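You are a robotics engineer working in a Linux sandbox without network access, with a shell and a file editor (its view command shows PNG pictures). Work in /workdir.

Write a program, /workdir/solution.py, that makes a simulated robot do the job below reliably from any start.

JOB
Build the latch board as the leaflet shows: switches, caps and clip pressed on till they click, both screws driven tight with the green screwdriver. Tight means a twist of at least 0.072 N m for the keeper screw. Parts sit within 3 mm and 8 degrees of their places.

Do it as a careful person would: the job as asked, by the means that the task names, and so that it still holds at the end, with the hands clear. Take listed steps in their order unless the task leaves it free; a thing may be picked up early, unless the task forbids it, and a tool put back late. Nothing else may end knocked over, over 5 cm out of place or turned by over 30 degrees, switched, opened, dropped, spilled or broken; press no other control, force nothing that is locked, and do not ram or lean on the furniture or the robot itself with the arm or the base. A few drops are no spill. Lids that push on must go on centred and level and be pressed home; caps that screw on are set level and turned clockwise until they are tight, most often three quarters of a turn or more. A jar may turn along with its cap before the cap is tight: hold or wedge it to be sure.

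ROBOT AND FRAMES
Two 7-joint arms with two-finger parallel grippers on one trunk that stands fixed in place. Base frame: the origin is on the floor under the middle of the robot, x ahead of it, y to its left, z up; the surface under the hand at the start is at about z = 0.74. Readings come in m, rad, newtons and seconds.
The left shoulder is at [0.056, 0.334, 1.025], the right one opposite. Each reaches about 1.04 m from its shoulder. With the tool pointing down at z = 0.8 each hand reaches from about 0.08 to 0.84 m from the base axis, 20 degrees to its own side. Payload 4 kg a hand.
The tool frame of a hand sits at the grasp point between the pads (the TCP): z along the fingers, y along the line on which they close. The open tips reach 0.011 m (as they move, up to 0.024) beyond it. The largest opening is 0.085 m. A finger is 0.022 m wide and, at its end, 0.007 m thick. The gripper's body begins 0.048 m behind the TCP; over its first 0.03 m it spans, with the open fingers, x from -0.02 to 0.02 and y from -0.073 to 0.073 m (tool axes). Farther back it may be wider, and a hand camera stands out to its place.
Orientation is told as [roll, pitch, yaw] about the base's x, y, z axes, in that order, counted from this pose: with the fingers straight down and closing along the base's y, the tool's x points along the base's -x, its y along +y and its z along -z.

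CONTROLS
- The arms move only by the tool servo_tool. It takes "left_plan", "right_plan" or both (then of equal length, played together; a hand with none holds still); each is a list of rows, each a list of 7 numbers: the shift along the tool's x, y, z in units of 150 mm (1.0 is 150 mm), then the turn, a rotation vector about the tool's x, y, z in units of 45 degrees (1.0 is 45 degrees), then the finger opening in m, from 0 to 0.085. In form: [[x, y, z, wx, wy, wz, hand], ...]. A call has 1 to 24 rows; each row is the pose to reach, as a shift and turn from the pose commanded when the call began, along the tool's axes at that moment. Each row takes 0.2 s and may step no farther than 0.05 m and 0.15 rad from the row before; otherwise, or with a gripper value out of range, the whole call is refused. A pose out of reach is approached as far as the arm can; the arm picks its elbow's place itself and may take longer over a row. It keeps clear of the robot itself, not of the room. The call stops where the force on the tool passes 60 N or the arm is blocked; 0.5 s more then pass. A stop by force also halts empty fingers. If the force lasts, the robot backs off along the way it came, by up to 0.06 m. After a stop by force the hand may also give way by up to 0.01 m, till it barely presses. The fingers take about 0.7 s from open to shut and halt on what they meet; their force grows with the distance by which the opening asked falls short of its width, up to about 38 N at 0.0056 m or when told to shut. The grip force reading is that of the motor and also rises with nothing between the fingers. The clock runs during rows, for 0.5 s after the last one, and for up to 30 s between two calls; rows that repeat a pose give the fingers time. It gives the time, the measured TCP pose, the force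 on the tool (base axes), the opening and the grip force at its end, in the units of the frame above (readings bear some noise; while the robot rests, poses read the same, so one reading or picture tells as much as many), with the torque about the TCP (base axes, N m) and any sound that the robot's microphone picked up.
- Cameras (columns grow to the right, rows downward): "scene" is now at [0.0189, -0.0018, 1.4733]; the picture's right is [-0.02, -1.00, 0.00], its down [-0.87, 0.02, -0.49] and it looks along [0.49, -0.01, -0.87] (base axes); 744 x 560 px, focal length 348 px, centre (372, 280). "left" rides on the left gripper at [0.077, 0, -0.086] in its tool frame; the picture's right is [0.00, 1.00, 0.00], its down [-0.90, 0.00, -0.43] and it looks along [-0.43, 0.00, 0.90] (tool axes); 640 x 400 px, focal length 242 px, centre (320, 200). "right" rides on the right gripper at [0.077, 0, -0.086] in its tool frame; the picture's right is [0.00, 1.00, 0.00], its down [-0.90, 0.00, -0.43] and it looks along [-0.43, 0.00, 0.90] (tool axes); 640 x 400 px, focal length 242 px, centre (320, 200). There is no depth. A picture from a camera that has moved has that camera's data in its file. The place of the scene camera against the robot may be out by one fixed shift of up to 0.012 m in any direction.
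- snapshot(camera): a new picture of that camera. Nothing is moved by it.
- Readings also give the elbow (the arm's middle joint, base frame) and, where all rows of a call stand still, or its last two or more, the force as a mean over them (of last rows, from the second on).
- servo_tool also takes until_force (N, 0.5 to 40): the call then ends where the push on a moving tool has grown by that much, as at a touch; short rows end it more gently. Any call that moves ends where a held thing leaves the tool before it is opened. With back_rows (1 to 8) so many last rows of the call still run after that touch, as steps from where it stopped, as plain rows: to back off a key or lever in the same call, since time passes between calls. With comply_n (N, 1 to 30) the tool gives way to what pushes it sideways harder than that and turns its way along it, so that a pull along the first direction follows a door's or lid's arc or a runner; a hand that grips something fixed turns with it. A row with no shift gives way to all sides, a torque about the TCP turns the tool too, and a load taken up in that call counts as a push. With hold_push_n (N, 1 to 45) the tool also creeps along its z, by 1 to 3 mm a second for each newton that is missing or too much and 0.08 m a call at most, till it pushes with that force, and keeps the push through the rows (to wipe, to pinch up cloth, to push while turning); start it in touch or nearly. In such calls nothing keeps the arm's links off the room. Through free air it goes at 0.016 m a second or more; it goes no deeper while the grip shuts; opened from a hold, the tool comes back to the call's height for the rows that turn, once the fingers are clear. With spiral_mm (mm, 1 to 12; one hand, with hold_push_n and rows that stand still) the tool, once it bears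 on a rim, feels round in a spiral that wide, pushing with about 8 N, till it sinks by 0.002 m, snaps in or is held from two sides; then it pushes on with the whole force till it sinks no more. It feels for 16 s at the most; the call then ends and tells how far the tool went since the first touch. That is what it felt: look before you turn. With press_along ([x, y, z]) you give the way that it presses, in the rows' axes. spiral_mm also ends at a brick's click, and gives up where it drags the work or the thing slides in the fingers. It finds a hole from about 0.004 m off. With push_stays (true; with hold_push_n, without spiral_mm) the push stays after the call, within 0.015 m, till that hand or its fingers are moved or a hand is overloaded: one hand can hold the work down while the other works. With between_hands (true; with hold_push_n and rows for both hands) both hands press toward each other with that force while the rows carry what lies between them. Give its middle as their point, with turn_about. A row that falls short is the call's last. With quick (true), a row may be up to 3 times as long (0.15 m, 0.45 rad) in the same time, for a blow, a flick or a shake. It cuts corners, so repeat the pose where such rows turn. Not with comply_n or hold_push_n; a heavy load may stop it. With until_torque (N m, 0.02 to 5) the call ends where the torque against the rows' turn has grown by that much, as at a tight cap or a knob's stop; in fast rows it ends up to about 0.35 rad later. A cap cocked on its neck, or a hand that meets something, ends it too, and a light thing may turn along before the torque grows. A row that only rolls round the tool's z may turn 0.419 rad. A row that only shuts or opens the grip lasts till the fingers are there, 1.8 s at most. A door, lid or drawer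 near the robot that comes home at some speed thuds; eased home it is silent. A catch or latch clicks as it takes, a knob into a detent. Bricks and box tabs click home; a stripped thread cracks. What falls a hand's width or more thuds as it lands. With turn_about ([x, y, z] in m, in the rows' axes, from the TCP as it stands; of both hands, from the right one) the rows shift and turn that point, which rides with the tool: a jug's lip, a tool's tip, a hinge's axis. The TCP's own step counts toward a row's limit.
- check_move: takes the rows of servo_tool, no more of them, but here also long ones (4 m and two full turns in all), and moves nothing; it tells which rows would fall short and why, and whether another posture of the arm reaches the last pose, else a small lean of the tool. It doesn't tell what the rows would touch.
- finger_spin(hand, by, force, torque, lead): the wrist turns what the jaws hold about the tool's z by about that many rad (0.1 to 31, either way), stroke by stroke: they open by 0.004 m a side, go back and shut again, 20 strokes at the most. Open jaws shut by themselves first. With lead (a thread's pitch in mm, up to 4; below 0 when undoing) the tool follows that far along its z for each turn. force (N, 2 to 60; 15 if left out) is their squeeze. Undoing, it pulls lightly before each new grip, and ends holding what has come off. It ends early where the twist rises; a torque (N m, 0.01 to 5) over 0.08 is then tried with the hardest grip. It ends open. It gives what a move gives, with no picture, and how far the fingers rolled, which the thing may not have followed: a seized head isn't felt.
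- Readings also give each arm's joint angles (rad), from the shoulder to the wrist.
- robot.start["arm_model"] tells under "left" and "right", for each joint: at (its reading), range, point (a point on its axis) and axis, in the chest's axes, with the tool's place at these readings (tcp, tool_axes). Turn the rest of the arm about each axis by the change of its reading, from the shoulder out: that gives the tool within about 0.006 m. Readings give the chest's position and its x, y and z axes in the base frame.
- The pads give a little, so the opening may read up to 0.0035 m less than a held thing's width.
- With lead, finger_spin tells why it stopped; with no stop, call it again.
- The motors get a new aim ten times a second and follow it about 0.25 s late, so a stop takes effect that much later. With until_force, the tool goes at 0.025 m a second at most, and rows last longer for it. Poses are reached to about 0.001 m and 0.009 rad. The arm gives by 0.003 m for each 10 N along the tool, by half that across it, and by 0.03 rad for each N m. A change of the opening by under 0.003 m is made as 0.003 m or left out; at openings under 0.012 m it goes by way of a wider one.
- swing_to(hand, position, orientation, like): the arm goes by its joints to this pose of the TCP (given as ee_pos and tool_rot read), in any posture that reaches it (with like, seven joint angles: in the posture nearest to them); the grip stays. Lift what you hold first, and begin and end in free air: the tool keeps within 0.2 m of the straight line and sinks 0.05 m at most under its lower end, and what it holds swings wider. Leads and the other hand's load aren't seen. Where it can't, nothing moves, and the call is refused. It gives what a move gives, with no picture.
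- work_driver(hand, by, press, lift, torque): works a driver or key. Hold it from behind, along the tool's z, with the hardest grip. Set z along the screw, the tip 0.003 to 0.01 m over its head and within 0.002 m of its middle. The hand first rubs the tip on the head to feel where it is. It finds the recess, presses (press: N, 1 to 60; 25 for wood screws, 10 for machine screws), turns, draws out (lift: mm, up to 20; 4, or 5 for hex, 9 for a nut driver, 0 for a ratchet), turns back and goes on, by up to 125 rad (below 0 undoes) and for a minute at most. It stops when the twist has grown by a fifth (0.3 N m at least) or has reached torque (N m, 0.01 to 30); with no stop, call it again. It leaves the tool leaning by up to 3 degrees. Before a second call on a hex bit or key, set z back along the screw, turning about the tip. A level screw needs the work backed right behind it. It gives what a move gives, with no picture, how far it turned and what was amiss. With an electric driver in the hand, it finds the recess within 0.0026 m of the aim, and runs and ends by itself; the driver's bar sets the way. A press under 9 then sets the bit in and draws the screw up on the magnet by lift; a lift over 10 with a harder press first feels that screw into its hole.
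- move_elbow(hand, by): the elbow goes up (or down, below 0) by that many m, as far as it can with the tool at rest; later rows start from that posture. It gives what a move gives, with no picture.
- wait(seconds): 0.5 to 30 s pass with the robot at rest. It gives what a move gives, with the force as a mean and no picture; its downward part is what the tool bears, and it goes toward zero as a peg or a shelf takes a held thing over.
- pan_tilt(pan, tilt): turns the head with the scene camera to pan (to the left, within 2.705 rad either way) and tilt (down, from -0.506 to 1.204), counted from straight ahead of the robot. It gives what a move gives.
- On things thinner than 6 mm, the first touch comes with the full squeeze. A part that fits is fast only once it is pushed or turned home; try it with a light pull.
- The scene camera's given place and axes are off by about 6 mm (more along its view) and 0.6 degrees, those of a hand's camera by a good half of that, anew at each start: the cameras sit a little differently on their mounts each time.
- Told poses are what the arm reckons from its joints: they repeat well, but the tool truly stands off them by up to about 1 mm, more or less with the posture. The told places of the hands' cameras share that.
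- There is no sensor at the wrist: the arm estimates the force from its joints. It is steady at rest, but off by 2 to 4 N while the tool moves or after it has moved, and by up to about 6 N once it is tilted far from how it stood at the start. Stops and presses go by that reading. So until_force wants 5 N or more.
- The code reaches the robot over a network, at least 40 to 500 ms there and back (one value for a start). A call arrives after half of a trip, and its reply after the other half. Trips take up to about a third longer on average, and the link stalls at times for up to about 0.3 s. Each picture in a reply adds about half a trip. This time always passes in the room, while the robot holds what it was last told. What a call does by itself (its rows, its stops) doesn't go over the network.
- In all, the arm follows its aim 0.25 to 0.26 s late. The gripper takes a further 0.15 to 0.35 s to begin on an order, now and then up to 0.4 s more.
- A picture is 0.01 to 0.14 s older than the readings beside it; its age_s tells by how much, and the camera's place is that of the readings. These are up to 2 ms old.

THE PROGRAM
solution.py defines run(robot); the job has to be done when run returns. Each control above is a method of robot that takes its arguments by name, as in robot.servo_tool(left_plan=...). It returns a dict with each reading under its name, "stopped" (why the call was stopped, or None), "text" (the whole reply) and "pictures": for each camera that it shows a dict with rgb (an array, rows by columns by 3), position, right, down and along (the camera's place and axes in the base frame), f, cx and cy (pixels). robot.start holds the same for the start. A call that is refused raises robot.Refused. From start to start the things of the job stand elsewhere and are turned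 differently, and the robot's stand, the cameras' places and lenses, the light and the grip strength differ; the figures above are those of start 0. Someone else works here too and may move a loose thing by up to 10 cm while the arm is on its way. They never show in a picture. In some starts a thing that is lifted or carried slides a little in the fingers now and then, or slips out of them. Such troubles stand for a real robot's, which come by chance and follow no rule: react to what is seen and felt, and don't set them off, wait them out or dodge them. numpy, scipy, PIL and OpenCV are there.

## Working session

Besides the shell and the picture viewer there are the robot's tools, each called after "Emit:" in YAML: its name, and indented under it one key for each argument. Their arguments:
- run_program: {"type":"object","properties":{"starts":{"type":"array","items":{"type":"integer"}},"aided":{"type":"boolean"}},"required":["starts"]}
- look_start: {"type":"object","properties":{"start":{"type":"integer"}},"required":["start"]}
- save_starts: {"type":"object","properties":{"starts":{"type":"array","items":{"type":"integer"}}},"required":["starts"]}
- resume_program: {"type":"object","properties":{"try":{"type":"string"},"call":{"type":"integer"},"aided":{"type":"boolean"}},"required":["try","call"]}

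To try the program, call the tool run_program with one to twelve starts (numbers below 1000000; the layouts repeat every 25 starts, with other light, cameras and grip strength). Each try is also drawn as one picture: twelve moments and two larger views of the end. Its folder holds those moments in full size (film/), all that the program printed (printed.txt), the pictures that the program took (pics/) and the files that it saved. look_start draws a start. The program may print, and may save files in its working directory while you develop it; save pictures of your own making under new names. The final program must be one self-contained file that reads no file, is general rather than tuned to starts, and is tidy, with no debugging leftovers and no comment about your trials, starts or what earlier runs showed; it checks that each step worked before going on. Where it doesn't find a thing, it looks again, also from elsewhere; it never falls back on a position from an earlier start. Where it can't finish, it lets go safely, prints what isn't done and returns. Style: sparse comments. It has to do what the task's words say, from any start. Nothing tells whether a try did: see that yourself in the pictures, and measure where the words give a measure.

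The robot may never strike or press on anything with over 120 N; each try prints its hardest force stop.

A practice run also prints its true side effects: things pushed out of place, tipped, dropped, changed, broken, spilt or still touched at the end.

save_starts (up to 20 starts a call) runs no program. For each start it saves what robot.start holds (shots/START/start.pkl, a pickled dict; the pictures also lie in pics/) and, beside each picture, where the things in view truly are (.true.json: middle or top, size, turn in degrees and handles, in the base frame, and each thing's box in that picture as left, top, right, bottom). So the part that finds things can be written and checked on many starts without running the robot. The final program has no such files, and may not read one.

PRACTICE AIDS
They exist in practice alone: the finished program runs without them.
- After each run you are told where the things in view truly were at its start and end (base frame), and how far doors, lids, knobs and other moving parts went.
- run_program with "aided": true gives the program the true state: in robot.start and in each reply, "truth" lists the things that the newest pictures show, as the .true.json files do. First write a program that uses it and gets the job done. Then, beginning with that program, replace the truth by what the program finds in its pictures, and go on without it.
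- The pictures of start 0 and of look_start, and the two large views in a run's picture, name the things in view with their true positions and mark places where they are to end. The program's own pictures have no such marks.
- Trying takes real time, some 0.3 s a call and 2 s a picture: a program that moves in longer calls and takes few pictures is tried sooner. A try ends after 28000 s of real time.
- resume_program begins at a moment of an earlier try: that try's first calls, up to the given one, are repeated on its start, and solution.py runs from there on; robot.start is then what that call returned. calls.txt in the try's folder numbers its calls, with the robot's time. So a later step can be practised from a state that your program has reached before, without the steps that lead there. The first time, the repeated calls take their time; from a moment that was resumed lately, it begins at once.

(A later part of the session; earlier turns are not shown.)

View /tmp/a.png

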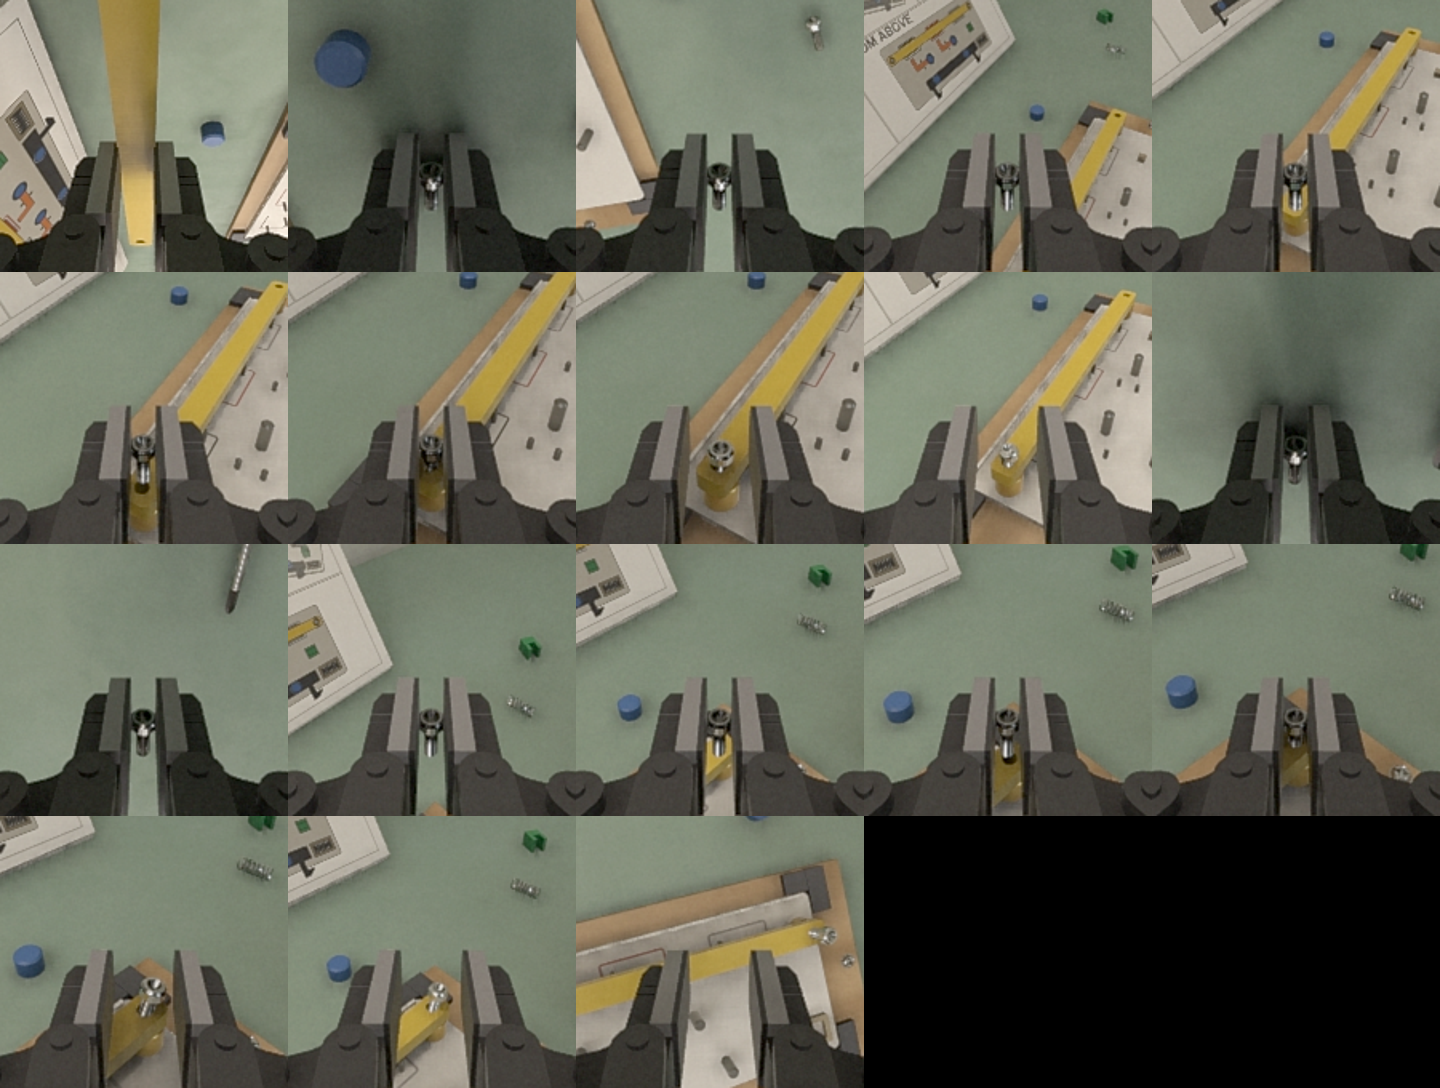

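```bash
cd /workdir; ls; wc -l src/*.py dev/*.py; cat src/00_head.py src/10_shapes.py src/20_fit.py
```

```text
dev
pics
runs
shots
solution.py
src
start0
   59 src/00_head.py
  135 src/10_shapes.py
  113 src/20_fit.py
  106 src/30_models.py
  153 src/40_arm.py
   55 src/50_kinds.py
  128 src/55_seeing.py
   32 dev/base0.py
    7 dev/build.py
   88 dev/dimfit.py
   22 dev/e1.py
   37 dev/e2.py
   33 dev/e3.py
   45 dev/fit_all.py
   36 dev/fit_board.py
   23 dev/fit_driver.py
   29 dev/fit_fing.py
   53 dev/fit_parts.py
   14 dev/he.py
    6 dev/lib.py
   11 dev/mont.py
   17 dev/rectparts.py
    8 dev/showlog.py
   21 dev/t_see.py
   18 dev/top.py
   81 dev/x0.py
   20 dev/x1.py
   48 dev/x2.py
   64 dev/x3.py
   47 dev/x4.py
 1509 total
"""Builds the latch board: finds the parts, seats them in the leaflet's order and drives the two screws."""
import functools
import itertools

import cv2
import numpy as np
from scipy import ndimage
from scipy.spatial.transform import Rotation

MM = 0.001
DEG = np.pi / 180
EX, EY, EZ = np.eye(3)


# ---------------------------------------------------------------- poses (4 x 4 matrices)

def pose(p=(0, 0, 0), R=None):
    T = np.eye(4)
    T[:3, 3] = p
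    if R is not None:
        T[:3, :3] = R
    return T


def rot(vector):
    return Rotation.from_rotvec(np.asarray(vector, float)).as_matrix()


def rotvec(R):
    return Rotation.from_matrix(R[:3, :3]).as_rotvec()


def turn(axis, angle):
    return pose(R=rot(np.asarray(axis, float) * angle))


def inv(T):
    return pose(-T[:3, :3].T @ T[:3, 3], T[:3, :3].T)


def apply(T, points):
    return np.asarray(points) @ T[:3, :3].T + T[:3, 3]


def shifted(T, d):
    return pose(T[:3, 3] + d, T[:3, :3])


def unit(v):
    v = np.asarray(v, float)
    return v / np.maximum(np.linalg.norm(v, axis=-1, keepdims=True), 1e-12)


def wrap(angle):
    return (angle + np.pi) % (2 * np.pi) - np.pi


def dist(a, b):
    return float(np.linalg.norm(np.asarray(a) - b))


# ---------------------------------------------------------------- shapes (given in mm)

class Solid:
    """A convex body made of stacked rings of corners."""

    def __init__(self, rings, edges=True):
        self.rings = np.asarray(rings, float) * MM
        self.drawn = edges
        self.corners = self.rings.reshape(-1, 3)
        a, b = self.rings[:-1], self.rings[1:]
        self.sides = unit(np.cross(np.roll(b, -1, 1) - a, b - np.roll(a, -1, 1)))
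        self.axis = unit(np.cross(self.rings[0, 1] - self.rings[0, 0], self.rings[0, 2] - self.rings[0, 1]))
        self.normals = np.vstack([self.sides.reshape(-1, 3), -self.axis, self.axis])
        self.offsets = (self.corners @ self.normals.T).max(0)

    def moved(self, T):
        return Solid(apply(T, self.rings) / MM, self.drawn)

    def depth(self, points):
        return (self.offsets - points @ self.normals.T).min(-1)

    def hides(self, eye, points):
        if np.linalg.norm(np.cross(unit(points - eye), self.corners.mean(0) - eye), axis=1).min() > \
                np.linalg.norm(np.ptp(self.corners, axis=0)):
            return np.zeros(len(points), bool)
        rate = (points - eye) @ self.normals.T
        rate[np.abs(rate) < 1e-12] = 1e-12
        t = (self.offsets - self.normals @ eye) / rate
        return np.maximum(np.where(rate < 0, t, 0).max(1), 0) < np.minimum(np.where(rate > 0, t, 1).min(1), 1)

    def edges(self):
        k, n = self.rings.shape[:2]
        for i, j in itertools.product(range(k), range(n)):
            yield (self.rings[i, j], self.rings[i, (j + 1) % n],
                   self.sides[i - 1, j] if i else -self.axis, self.sides[i, j] if i < k - 1 else self.axis)
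            if i < k - 1:
                yield self.rings[i, j], self.rings[i + 1, j], self.sides[i, j - 1], self.sides[i, j]


def oval(x, y, r, n=24):
    a = 2 * np.pi * (np.arange(n) + 0.5) / n
    return np.c_[x + r * np.cos(a), y + r * np.sin(a)]


def rect(x0, x1, y0, y1, r=0):
    corners = [(x1 - r, y1 - r), (x0 + r, y1 - r), (x0 + r, y0 + r), (x1 - r, y0 + r)]
    if not r:
        return np.array(corners, float)
    return np.array([(x + r * np.cos(a), y + r * np.sin(a)) for k, (x, y) in enumerate(corners)
                     for a in (k + np.arange(4) / 3) * np.pi / 2])


def level(outline, z):
    return np.c_[outline, np.full(len(outline), z)]


def prism(outline, z0, z1, edges=True):
    return Solid([level(outline, z0), level(outline, z1)], edges)


def box(x0, x1, y0, y1, z0, z1, edges=True):
    return prism(rect(x0, x1, y0, y1), z0, z1, edges)


def lathe(profile, x=0, y=0, n=24):
    return Solid([level(oval(x, y, r, n), z) for z, r in profile])


def spread(a, b, gap):
    n = max(1, int(round(dist(a, b) / gap)))
    return a + np.outer((np.arange(n) + 0.5) / n, b - a), np.tile(unit(b - a), (n, 1))


class Shape:
    """Solids, plus marks: (loop, facing) for the rims of holes and for printed lines."""

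    def __init__(self, solids, marks=(), gap=1.0):
        self.solids = solids
        self.corners = np.vstack([s.corners for s in solids])
        self.ends = np.cumsum([len(s.corners) for s in solids[:-1]], dtype=int)
        rows = []
        for solid in (s for s in solids if s.drawn):
            for a, b, n1, n2 in solid.edges():
                if n1 @ n2 < 0.9999:
                    p, t = spread(a, b, gap * MM)
                    rows.append(np.hstack([p, t, np.tile([*n1, *n2, solids.index(solid)], (len(p), 1))]))
        rows = np.vstack(rows)
        p, n1, n2 = rows[:, :3], rows[:, 6:9], rows[:, 9:12]
        sharp = np.sum(n1 * n2, 1) < 0.75
        buried = 0
        for step in (n1 + n2, n1 - n2, n2 - n1):
            probe = p + 0.15 * MM * unit(np.where(sharp[:, None], step, n1 + n2))
            buried = buried + np.any([(s.depth(probe) > 0) & (rows[:, 12] != k) for k, s in enumerate(solids)], 0)
        rows = np.c_[rows[:, :12], sharp][buried % 2 == 0]
        lines = [rows]
        for loop, facing in marks:
            for a, b in zip(loop * MM, np.roll(loop, -1, 0) * MM):
                p, t = spread(a, b, gap * MM)
                lines.append(np.hstack([p, t, np.tile([*facing, *facing, 1], (len(p), 1))]))
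        rows = np.vstack(lines)
        self.points, self.along, self.n1, self.n2 = (rows[:, k:k + 3] for k in (0, 3, 6, 9))
        self.sharp = rows[:, 12] > 0

    def only(self, keep):
        for name in ("points", "along", "n1", "n2", "sharp"):
            setattr(self, name, getattr(self, name)[keep])
        return self

    def depth(self, points):
        return np.max([s.depth(points) for s in self.solids], 0)

    def hides(self, eye, points):
        points = points + 0.25 * MM * unit(eye - points)
        return np.any([s.hides(eye, points) for s in self.solids], 0)

    def outline(self, eye):
        """Indices of the edge points that show from this place."""
        view = unit(eye - self.points)
        f1, f2 = np.sum(view * self.n1, 1), np.sum(view * self.n2, 1)
        index = np.flatnonzero(((f1 > 0) != (f2 > 0)) | (self.sharp & (np.minimum(f1, f2) > 0)))
        lifted = self.points[index] + 0.05 * MM * unit(self.n1[index] + self.n2[index])
        return index[~self.hides(eye, lifted)] if len(index) else index


class Lines:
    """Edges that always show."""

    def __init__(self, lines):
        self.points, self.along = (np.vstack(k) for k in zip(*(spread(a * MM, b * MM, 0.5 * MM) for a, b in lines)))
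        self.corners = self.points

    def outline(self, eye):
        return np.arange(len(self.points))


# ---------------------------------------------------------------- pictures and model fitting

class View:
    """A picture with its camera's pose. `blind` masks the pixels that the robot covers."""

    def __init__(self, picture, T=None):
        axes = np.array([picture[k] for k in ("right", "down", "along")], float).T
        self.T = pose(picture["position"], Rotation.from_matrix(axes).as_matrix()) if T is None else T
        self.f, self.centre = picture["f"], np.array([picture["cx"], picture["cy"]]) - 0.5
        self.rgb = np.asarray(picture["rgb"], np.float32)[..., :3]
        self.blind = np.zeros(self.rgb.shape[:2], np.uint8)
        smooth = cv2.GaussianBlur(self.rgb, (0, 0), 0.6)
        self.slopes = [cv2.Sobel(smooth, -1, *d, ksize=3, scale=1 / 8) for d in ((1, 0), (0, 1))]
        self.grain = max(float(np.median(np.linalg.norm(self.slopes[0], axis=2))), 0.3)

    @property
    def eye(self):
        return self.T[:3, 3]

    def pixels(self, points):
        local = apply(inv(self.T), points)
        return local[..., :2] / np.maximum(local[..., 2:], 0.005) * self.f + self.centre

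    def ground(self, uv, z):
        uv = np.asarray(uv, float)
        rays = np.concatenate([(uv - self.centre) / self.f, np.ones_like(uv[..., :1])], -1) @ self.T[:3, :3].T
        return self.eye + rays * (z - self.eye[2]) / np.minimum(rays[..., 2:], -1e-3)

    def shows(self, uv):
        h, w = self.blind.shape
        u, v = np.rint(np.clip(uv[..., 0], 0, w - 1)).astype(int), np.rint(np.clip(uv[..., 1], 0, h - 1)).astype(int)
        return (u > 1) & (u < w - 2) & (v > 1) & (v < h - 2) & (self.blind[v, u] == 0)

    def paint(self, solid, T, canvas):
        uv = np.clip(self.pixels(apply(T, solid.corners)), -4000, 4000)
        cv2.fillConvexPoly(canvas, cv2.convexHull(np.rint(uv * 16).astype(np.int32)), 1, cv2.LINE_8, 4)

    def cover(self, shape, T):
        """The shape's silhouette."""
        canvas = np.zeros(self.blind.shape, np.uint8)
        for solid in shape.solids:
            self.paint(solid, T, canvas)
        return canvas

    def edge_near(self, uv, normal, reach):
        """How far along each normal the nearest clear edge lies, and how clear it is (0 to 1)."""
        steps = np.arange(-reach - 0.5, reach + 0.75, 0.5)
        at = (uv[:, None] + steps[:, None] * normal[:, None]).astype(np.float32)
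        gx, gy = (cv2.remap(s, at[..., 0], at[..., 1], cv2.INTER_LINEAR) for s in self.slopes)
        nx, ny = normal[:, 0, None, None], normal[:, 1, None, None]
        across, aslant = np.linalg.norm(gx * nx + gy * ny, axis=2), np.linalg.norm(gx * ny - gy * nx, axis=2)
        left, mid, right = across[:, :-2], across[:, 1:-1], across[:, 2:]
        clear = np.clip(mid - aslant[:, 1:-1] - 1.5 * self.grain, 0, None)
        clear = clear / (clear + 4 * self.grain) * ((mid >= left) & (mid > right))
        k = np.arange(len(uv)), np.argmax(clear * np.exp(-0.5 * (steps[1:-1] / reach) ** 2), 1)
        fine = 0.25 * (right[k] - left[k]) / np.maximum(2 * mid[k] - left[k] - right[k], 1e-6)
        return steps[1:-1][k[1]] + np.clip(fine, -0.5, 0.5), clear[k]


def visible_edges(shape, T, view, others=()):
    index = shape.outline(apply(inv(T), view.eye))
    points = apply(T, shape.points[index])
    keep = view.shows(view.pixels(points))
    for other, where in others:
        if keep.any():
            keep[keep] = ~other.hides(apply(inv(where), view.eye), apply(inv(where), points[keep]))
    return index[keep]


def edge_terms(shape, T, view, index, reach):
    """Misfit (px) and weight of each edge point, and how a shift of the point changes the misfit."""
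    points = apply(T, shape.points[index])
    uv = view.pixels(points)
    way = view.pixels(points + 0.1 * MM * shape.along[index] @ T[:3, :3].T) - uv
    normal = unit(way[:, ::-1] * [1, -1])
    offset, clear = view.edge_near(uv, normal, reach)
    depth = (points - view.eye) @ view.T[:3, 2]
    pull = np.c_[normal * view.f, -np.sum(normal * (uv - view.centre), 1)] / depth[:, None] @ view.T[:3, :3].T
    return points, offset, clear, pull, np.minimum(np.linalg.norm(way, axis=1) * 10, 2)


def fit(shape, T, views, slack, axes=np.eye(3), others=(), reaches=(6, 4, 3, 2, 1.5, 1.5), about=None):
    """Moves a shape (or one shape for each view) till its edges lie on those in the views.

    slack: how far it may go along (m) and turn about (rad) the given axes. Returns the pose and the
    share of its edges that were found.
    """
    start, state, found = T, np.zeros(6), 0.0
    shapes = shape if isinstance(shape, list) else [shape] * len(views)
    about = apply(T, shapes[0].corners.mean(0)) if about is None else about
    for k, reach in enumerate(reaches):
        if k % 2 == 0:
            shown = [visible_edges(s, T, view, others) for s, view in zip(shapes, views)]
        terms = [edge_terms(s, T, view, index, reach) for s, view, index in zip(shapes, views, shown) if len(index)]
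        if not terms:
            return start, 0.0
        points, offset, clear, pull, length = (np.concatenate(t) for t in zip(*terms))
        J = np.c_[pull @ axes, np.cross(points - about, pull) @ axes] * slack
        step = np.zeros(6)
        for _ in range(4):
            weight = clear * length / (1 + ((offset - J @ step) / (0.3 * reach)) ** 2) ** 2
            step = np.linalg.solve((J.T * weight) @ J + np.eye(6), (J.T * weight) @ offset - state)
        state += step
        shift, spin = axes @ (state * slack)[:3], axes @ (state * slack)[3:]
        T = pose(about + shift, rot(spin)) @ pose(-about) @ start
        found = float(np.average(clear * np.exp(-0.5 * ((offset - J @ step) / 0.7) ** 2), weights=length))
    return T, found


def slack(shift, turn_deg):
    return np.r_[np.broadcast_to(shift, 3) * MM, np.broadcast_to(turn_deg, 3) * DEG]
```

```bash
cd /workdir; cat src/30_models.py src/40_arm.py
```

```text
# ---------------------------------------------------------------- the things of the job

def at(x, y, z=0, yaw=0):
    return pose(np.array([x, y, z]) * MM, rot(EZ * yaw * DEG))


def hole(x, y, r, z):
    return level(oval(x, y, r, 16), z), EZ


def board_shape():
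    solids = [prism(rect(-104, 104, -46, 50, 4), -4, 0), box(69, 75, -3, 3, 0, 5)]
    marks = []
    for x in (-58, 0, 58):
        solids += [prism(oval(x + s * 11.1, 30 - s * 5.15, 1.25, 16), 0, 6.6) for s in (-1, 1)]
        marks += [(level(rect(x - 16.5 - w, x + 16.5 + w, 19.5 - w, 40.5 + w, 1.5 + w), 0.01), EZ) for w in (-0.7, 0.7)]
    for x in (-94, 94):
        solids.append(prism(oval(x, 30, 6.85), 0, 11))
        marks.append(hole(x, 30, 2.74, 11))
    solids += [prism(oval(x, y, 3), 0, 15) for x, y in POSTS]
    solids += [prism(oval(x, y, 1.4, 16), 0, 4.5) for x in (-53, 7) for y in (-5.8, 5.8)]
    solids += [box(69.2, 98.8, y, y + 3.1, 0, 4) for y in (-38.5, -24.6)]
    solids += [box(x, x + 3.1, -35.4, -24.6, 0, 4) for x in (69.2, 95.7)]
    shape = Shape(solids, marks)
    return shape.only((shape.points[:, 1] < 45 * MM) & (shape.points[:, 2] > -MM))


def slide_shape():
    solids = [prism(rect(-66, 66, -8, 8, 2), 0, 9)]
    for x in (-58.6, 51.7):
        barb = np.array([(3.3, -26), (11.3, -19.8), (11.3, -18.3), (3.3, -18.3)]) + [x, 0]
        solids += [box(x - 3.3, x + 3.3, -26, -8, 0, 9), prism(barb, 0, 9)]
    return Shape(solids, [(level(rect(x - 4.1, x + 4.1, -3.3, 3.3), 9), EZ) for x in (-45, 35)])


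POSTS = [(-36, 0), (24, 0), (-45, -30), (35, -30)]
BOARD = board_shape()
FIXTURE = Shape([box(-129, 129, -61, 61, -10, -4)] + [
    box(*sorted((a * 90, a * 119)), *sorted((b * 35, b * 61)), -4, 3) for a in (-1, 1) for b in (-1, 1)], gap=3)
SWITCH = Shape([prism(rect(-14.6, 14.6, -8.6, 8.6, 1.5), 0, 10), box(-8.9, -6, -11.05, -8.6, 3.5, 6.5),
                box(14.6, 22.5, -4.4, -3.6, 2.8, 7.4), box(14.6, 22.5, 3.6, 4.4, 2.8, 7.4)],
               [hole(-11.1, 5.15, 1.4, 10), hole(11.1, -5.15, 1.4, 10)], 0.5)
LEVER = Shape([prism(oval(0, 0, 8, 32), 0, 8.8), box(-33, 0, -3.5, 3.5, 0, 8.8), box(-33, -26, 3.5, 16, 0, 8.8)],
              [hole(0, 0, 3.35, 8.8)], 0.5)
SLIDE = slide_shape()
CAP = Shape([lathe([(0, 7), (8.8, 7), (10, 5.8)], n=32)], gap=0.5)
CLIP = Shape([box(-7, 7, -7, 7, 0, 9), box(-7, 7, 3.8, 7, 9, 18), box(-7, 7, -7, -3.8, 9, 18)], gap=0.5)
SPRING = Shape([lathe([(-11, 4.9), (11, 4.9)]).moved(turn(EY, np.pi / 2))], gap=0.5)
BAR = Shape([prism(rect(-101, 101, -6.2, 6.2, 2.5), 0, 8)], [hole(-94, 0, 2.65, 8), hole(94, 0, 2.65, 8)])
SCREW = Shape([lathe([(-16, 1.9), (0, 1.9)], n=16), lathe([(0, 4), (3.2, 4), (4.2, 3)])], gap=0.4)
REST = Shape([box(-55, 55, -18, 18, 0, 18)], gap=2)
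DRIVER = Shape([lathe(profile).moved(turn(EY, np.pi / 2)) for profile in (
    [(-95.5, 4), (-92, 10.1), (-87, 14.6), (-80, 16.2), (-42, 16), (-28, 14.6), (-16, 12.2)],
    [(-16, 12.2), (0, 12.8), (6, 11.6), (9, 5.5)], [(9, 2.8), (103, 2.8), (108, 0.9)])])


# ---------------------------------------------------------------- the gripper (tool axes)

DOWN = np.diag([-1.0, 1.0, -1.0])
CAMERA = pose([0.0766, 0, -0.0861], rot(-0.4445 * EY) @ rot(np.pi / 2 * EZ))
WIDE = 0.085
PAD = 0.011


def tip_depth(opening):
    """How far the fingertips reach beyond the TCP."""
    return np.sqrt(0.0575 ** 2 - (opening / 2 - 0.0057) ** 2) - 0.033


@functools.lru_cache(None)
def gripper_shape(mm):
    y, z = mm / 2 + 0.14, tip_depth(mm * MM) / MM
    solids = [lathe([(-350, 46), (-143, 46)], n=12), lathe([(-143, 38), (-72, 38)], n=12),
              box(0, 78, -48, 48, -180, -143), box(55, 100, -23, 23, -120, -74), box(-20, 20, -32, 32, -72, -47)]
    for s in (-1, 1):
        for rings in ([(z - 37.5, 11, y, y + 6.5), (z, 11, y, y + 6.5)],
                      [(z - 38, 8, y + 5, y + 19), (z - 12, 7.5, y + 5, y + 14), (z - 3, 6, y + 5, y + 8)],
                      [(-72, 20, 5, y + 12), (z - 50, 19.5, y + 3, y + 19), (z - 38, 15, y + 5, y + 15)],
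                      [(-74, 14, 30, 62 + y / 5), (z - 46, 13.5, y + 18, y + 35)]):
            solids.append(Solid([level(rect(-x, x, *sorted((s * a, s * b))), h) for h, x, a, b in rings]))
    return Shape(solids, gap=3)


def gripper(opening):
    return gripper_shape(int(round(np.clip(opening, 0, WIDE) / MM)))


def pad_lines(opening):
    """The edges of the pads that the hand's camera sees."""
    y, z = opening / MM / 2 + 0.14, tip_depth(opening) / MM
    lines = [((8, 0, 0), (-8, 0, 0)), ((-11, 0, -5), (-11, 0, -36.5)), ((11, 0.6, -3.67), (11, 5.8, -3.67)),
             ((11, 6.42, -4), (11, 6.42, -12)), ((11, 1.4, -4), (11, 1.4, -36.5)), ((11, 2, -37.5), (11, 4.5, -37.5)),
             ((-11, 0.3, -37.5), (-11, 1.5, -37.5))]
    return Lines([(np.array(line) + [0, y, z]) * [1, s, 1] for line in lines for s in (-1, 1)])


def fit_mount(shots):
    """The camera's pose on the hand, from (view, pad lines) pairs taken in the tool's frame."""
    views, shapes = (list(k) for k in zip(*shots))
    eye, across = CAMERA[:3, 3], CAMERA[:3, :3]
    starts = [pose(across @ [a, b, 0] * MM) for a in (-4, 0, 4) for b in (-4, 0, 4)]
    rough = [fit(shapes, T, views, slack(3, 0.01), reaches=(6, 6, 4, 3, 2, 1.5), about=eye) for T in starts]
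    T, found = fit(shapes, max(rough, key=lambda r: r[1])[0], views, slack(3, 0.15), reaches=(2, 1.5, 1.5), about=eye)
    return inv(T) @ CAMERA, found


# ---------------------------------------------------------------- the arms

TABLE = 0.74
UPPER_ARM, FOREARM, HAND = 0.4208, 0.3143, 0.3105


class Trouble(Exception):
    """A step did not work."""


def facing(yaw, pitch=0.0):
    """Fingers down, then pitched toward the camera's side, then turned about the vertical."""
    return rot(EZ * yaw) @ rot(EY * pitch) @ DOWN


def angle_about(a, b, axis):
    return np.arctan2(np.sum(np.cross(a, b) * axis, -1), np.sum(a * b, -1))


def between(A, B, share):
    return pose(A[:3, 3] + share * (B[:3, 3] - A[:3, 3]), A[:3, :3] @ rot(share * rotvec(inv(A) @ B)))


def line(A, B, step=0.04, swing=0.13):
    n = int(np.ceil(max(dist(A[:3, 3], B[:3, 3]) / step, np.linalg.norm(rotvec(inv(A) @ B)) / swing, 1)))
    return [between(A, B, (k + 1) / n) for k in range(n)]


class Link:
    """The robot, with its newest readings."""

    def __init__(self, robot):
        self.robot, self.readings = robot, dict(robot.start)

    def call(self, control, **arguments):
        try:
            reply = getattr(self.robot, control)(**arguments)
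        except self.robot.Refused as refusal:
            raise Trouble(f"{control} was refused: {refusal}")
        self.readings.update(reply)
        return reply


class Arm:
    def __init__(self, link, name):
        self.link, self.name, self.side = link, name, 1 if name == "left" else -1
        joints = link.robot.start["arm_model"][name]["point"]
        self.shoulder = np.array(joints[1]) + link.robot.start["chest position"]
        self.mount = CAMERA
        self.grip = WIDE

    def reading(self, key):
        return np.array(self.link.readings[f"{self.name}_{key}"], float)

    @property
    def T(self):
        return pose(self.reading("ee_pos"), Rotation.from_euler("xyz", self.reading("tool_rot")).as_matrix() @ DOWN)

    @property
    def opening(self):
        return float(self.reading("opening"))

    def posture(self, T, swivel=20 * DEG):
        """Distance from shoulder to wrist, and the three wrist angles, with the elbow up and out."""
        z = T[..., :3, 2]
        span = T[..., :3, 3] - HAND * z - self.shoulder
        d, u = np.linalg.norm(span, axis=-1, keepdims=True), unit(span)
        up = unit(EZ - u * u[..., 2:])
        bulge = up * np.cos(swivel) + self.side * np.cross(up, u) * np.sin(swivel)
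        part = np.clip((d * d + UPPER_ARM ** 2 - FOREARM ** 2) / (2 * d), 0, UPPER_ARM)
        forearm = unit(span - u * part - bulge * np.sqrt(UPPER_ARM ** 2 - part ** 2))
        hinge = unit(np.cross(forearm, z))
        return (d[..., 0], angle_about(np.cross(bulge, u), hinge, forearm),
                np.arccos(np.clip(np.sum(forearm * z, -1), -1, 1)), angle_about(-hinge, T[..., :3, 1], z))

    def strain(self, T):
        """How awkward a pose is: 0 is easy, and from 1 on it counts as out of reach."""
        d, roll, bend, twist = self.posture(T)
        return np.max([(d - 0.68) / 0.042, (0.33 - d) / 0.05, (np.abs(roll) - 1.5) / 0.6, (0.55 - bend) / 0.25,
                       (bend - 1.6) / 0.3, (np.abs(twist) - 2.4) / 0.6, 0 * d], 0)

    def play(self, poses, grip=None, **options):
        """Runs through the poses. Rows count from the commanded pose, for which the measured one stands in."""
        self.grip = self.grip if grip is None else float(np.clip(grip, 0, WIDE))
        start, poses, reply = self.T, list(poses), None
        while poses:
            steps = [inv(start) @ T for T in poses[:24]]
            rows = [[*map(float, S[:3, 3] / 0.15), *map(float, rotvec(S) / (np.pi / 4)), self.grip] for S in steps]
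            reply = self.link.call("servo_tool", **{f"{self.name}_plan": rows}, **options)
            if reply["stopped"]:
                break
            start, poses = poses[:24][-1], poses[24:]
        return reply

    def through(self, *stops, grip=None, rest=0, step=0.04, **options):
        """Goes in straight lines from stop to stop."""
        poses = []
        for A, B in zip((self.T,) + stops, stops):
            poses += line(A, B, step) + [B]
        return self.play(poses[:-1] + poses[-1:] * rest, grip, **options)

    def route(self, start, goal, twist=None):
        """A straight way on which the hand rolls the way that the last joint allows."""
        za, zb = start[:3, 2], goal[:3, 2]
        tilt = unit(np.cross(za, zb)) * np.arccos(np.clip(za @ zb, -1, 1))
        roll = angle_about(rot(tilt) @ start[:3, 0], goal[:3, 0], zb)

        def way(roll, n):
            return [pose(start[:3, 3] + s * (goal[:3, 3] - start[:3, 3]), rot(s * tilt) @ start[:3, :3] @ rot(s * roll * EZ))
                    for s in np.arange(n + 1) / n]
        twists = np.unwrap(self.posture(np.array(way(roll, 30)))[3])
        twist = twists[0] if twist is None else twist
        roll -= 2 * np.pi * np.round((twists[-1] + twist + wrap(twists[0] - twist) - twists[0]) / (2 * np.pi))
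        n = max(dist(start[:3, 3], goal[:3, 3]) / 0.04, np.hypot(roll, np.linalg.norm(tilt)) / 0.14, 1)
        return way(roll, int(np.ceil(n)))[1:]

    def route_to(self, goal):
        return self.route(self.T, goal, self.side * self.reading("joint angles")[6])

    def miss(self, goal):
        T = self.T
        return dist(T[:3, 3], goal[:3, 3]), float(np.linalg.norm(rotvec(inv(T) @ goal)))

    def settle(self, goal, back, tolerance=0.2 * MM, swing=0.15 * DEG, tries=4):
        """Comes in from the same side again and again, so that the joints' friction cancels."""
        for _ in range(tries):
            off = self.T[:3, 3] - goal[:3, 3]
            if np.linalg.norm(np.cross(off, unit(back))) < tolerance and self.miss(goal)[1] < swing:
                break
            self.play([shifted(self.T, back), shifted(goal, back) @ turn(EZ, 1.5 * DEG), shifted(goal, back),
                       shifted(goal, back / 2), goal, goal, goal])

        return self.play([self.T] * 2, opening)

    def look(self):
        view = View(self.link.call("snapshot", camera=self.name)["pictures"][self.name], self.T @ self.mount)
        for solid in gripper(self.opening).solids[4:]:
            view.paint(solid, self.T, view.blind)
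        view.blind = cv2.dilate(view.blind, np.ones((3, 3), np.uint8))
        return view

    def calibrate(self):
        """Finds where the camera sits on the hand, from the pads at several openings."""
        shots = []
        for opening in (WIDE, 0.055, 0.03, 0.012):
            self.play([self.T] * 4, opening)
            picture = self.link.call("snapshot", camera=self.name)["pictures"][self.name]
            shots.append((View(picture, CAMERA), pad_lines(self.opening)))
        self.mount, found = fit_mount(shots)
        return found
```

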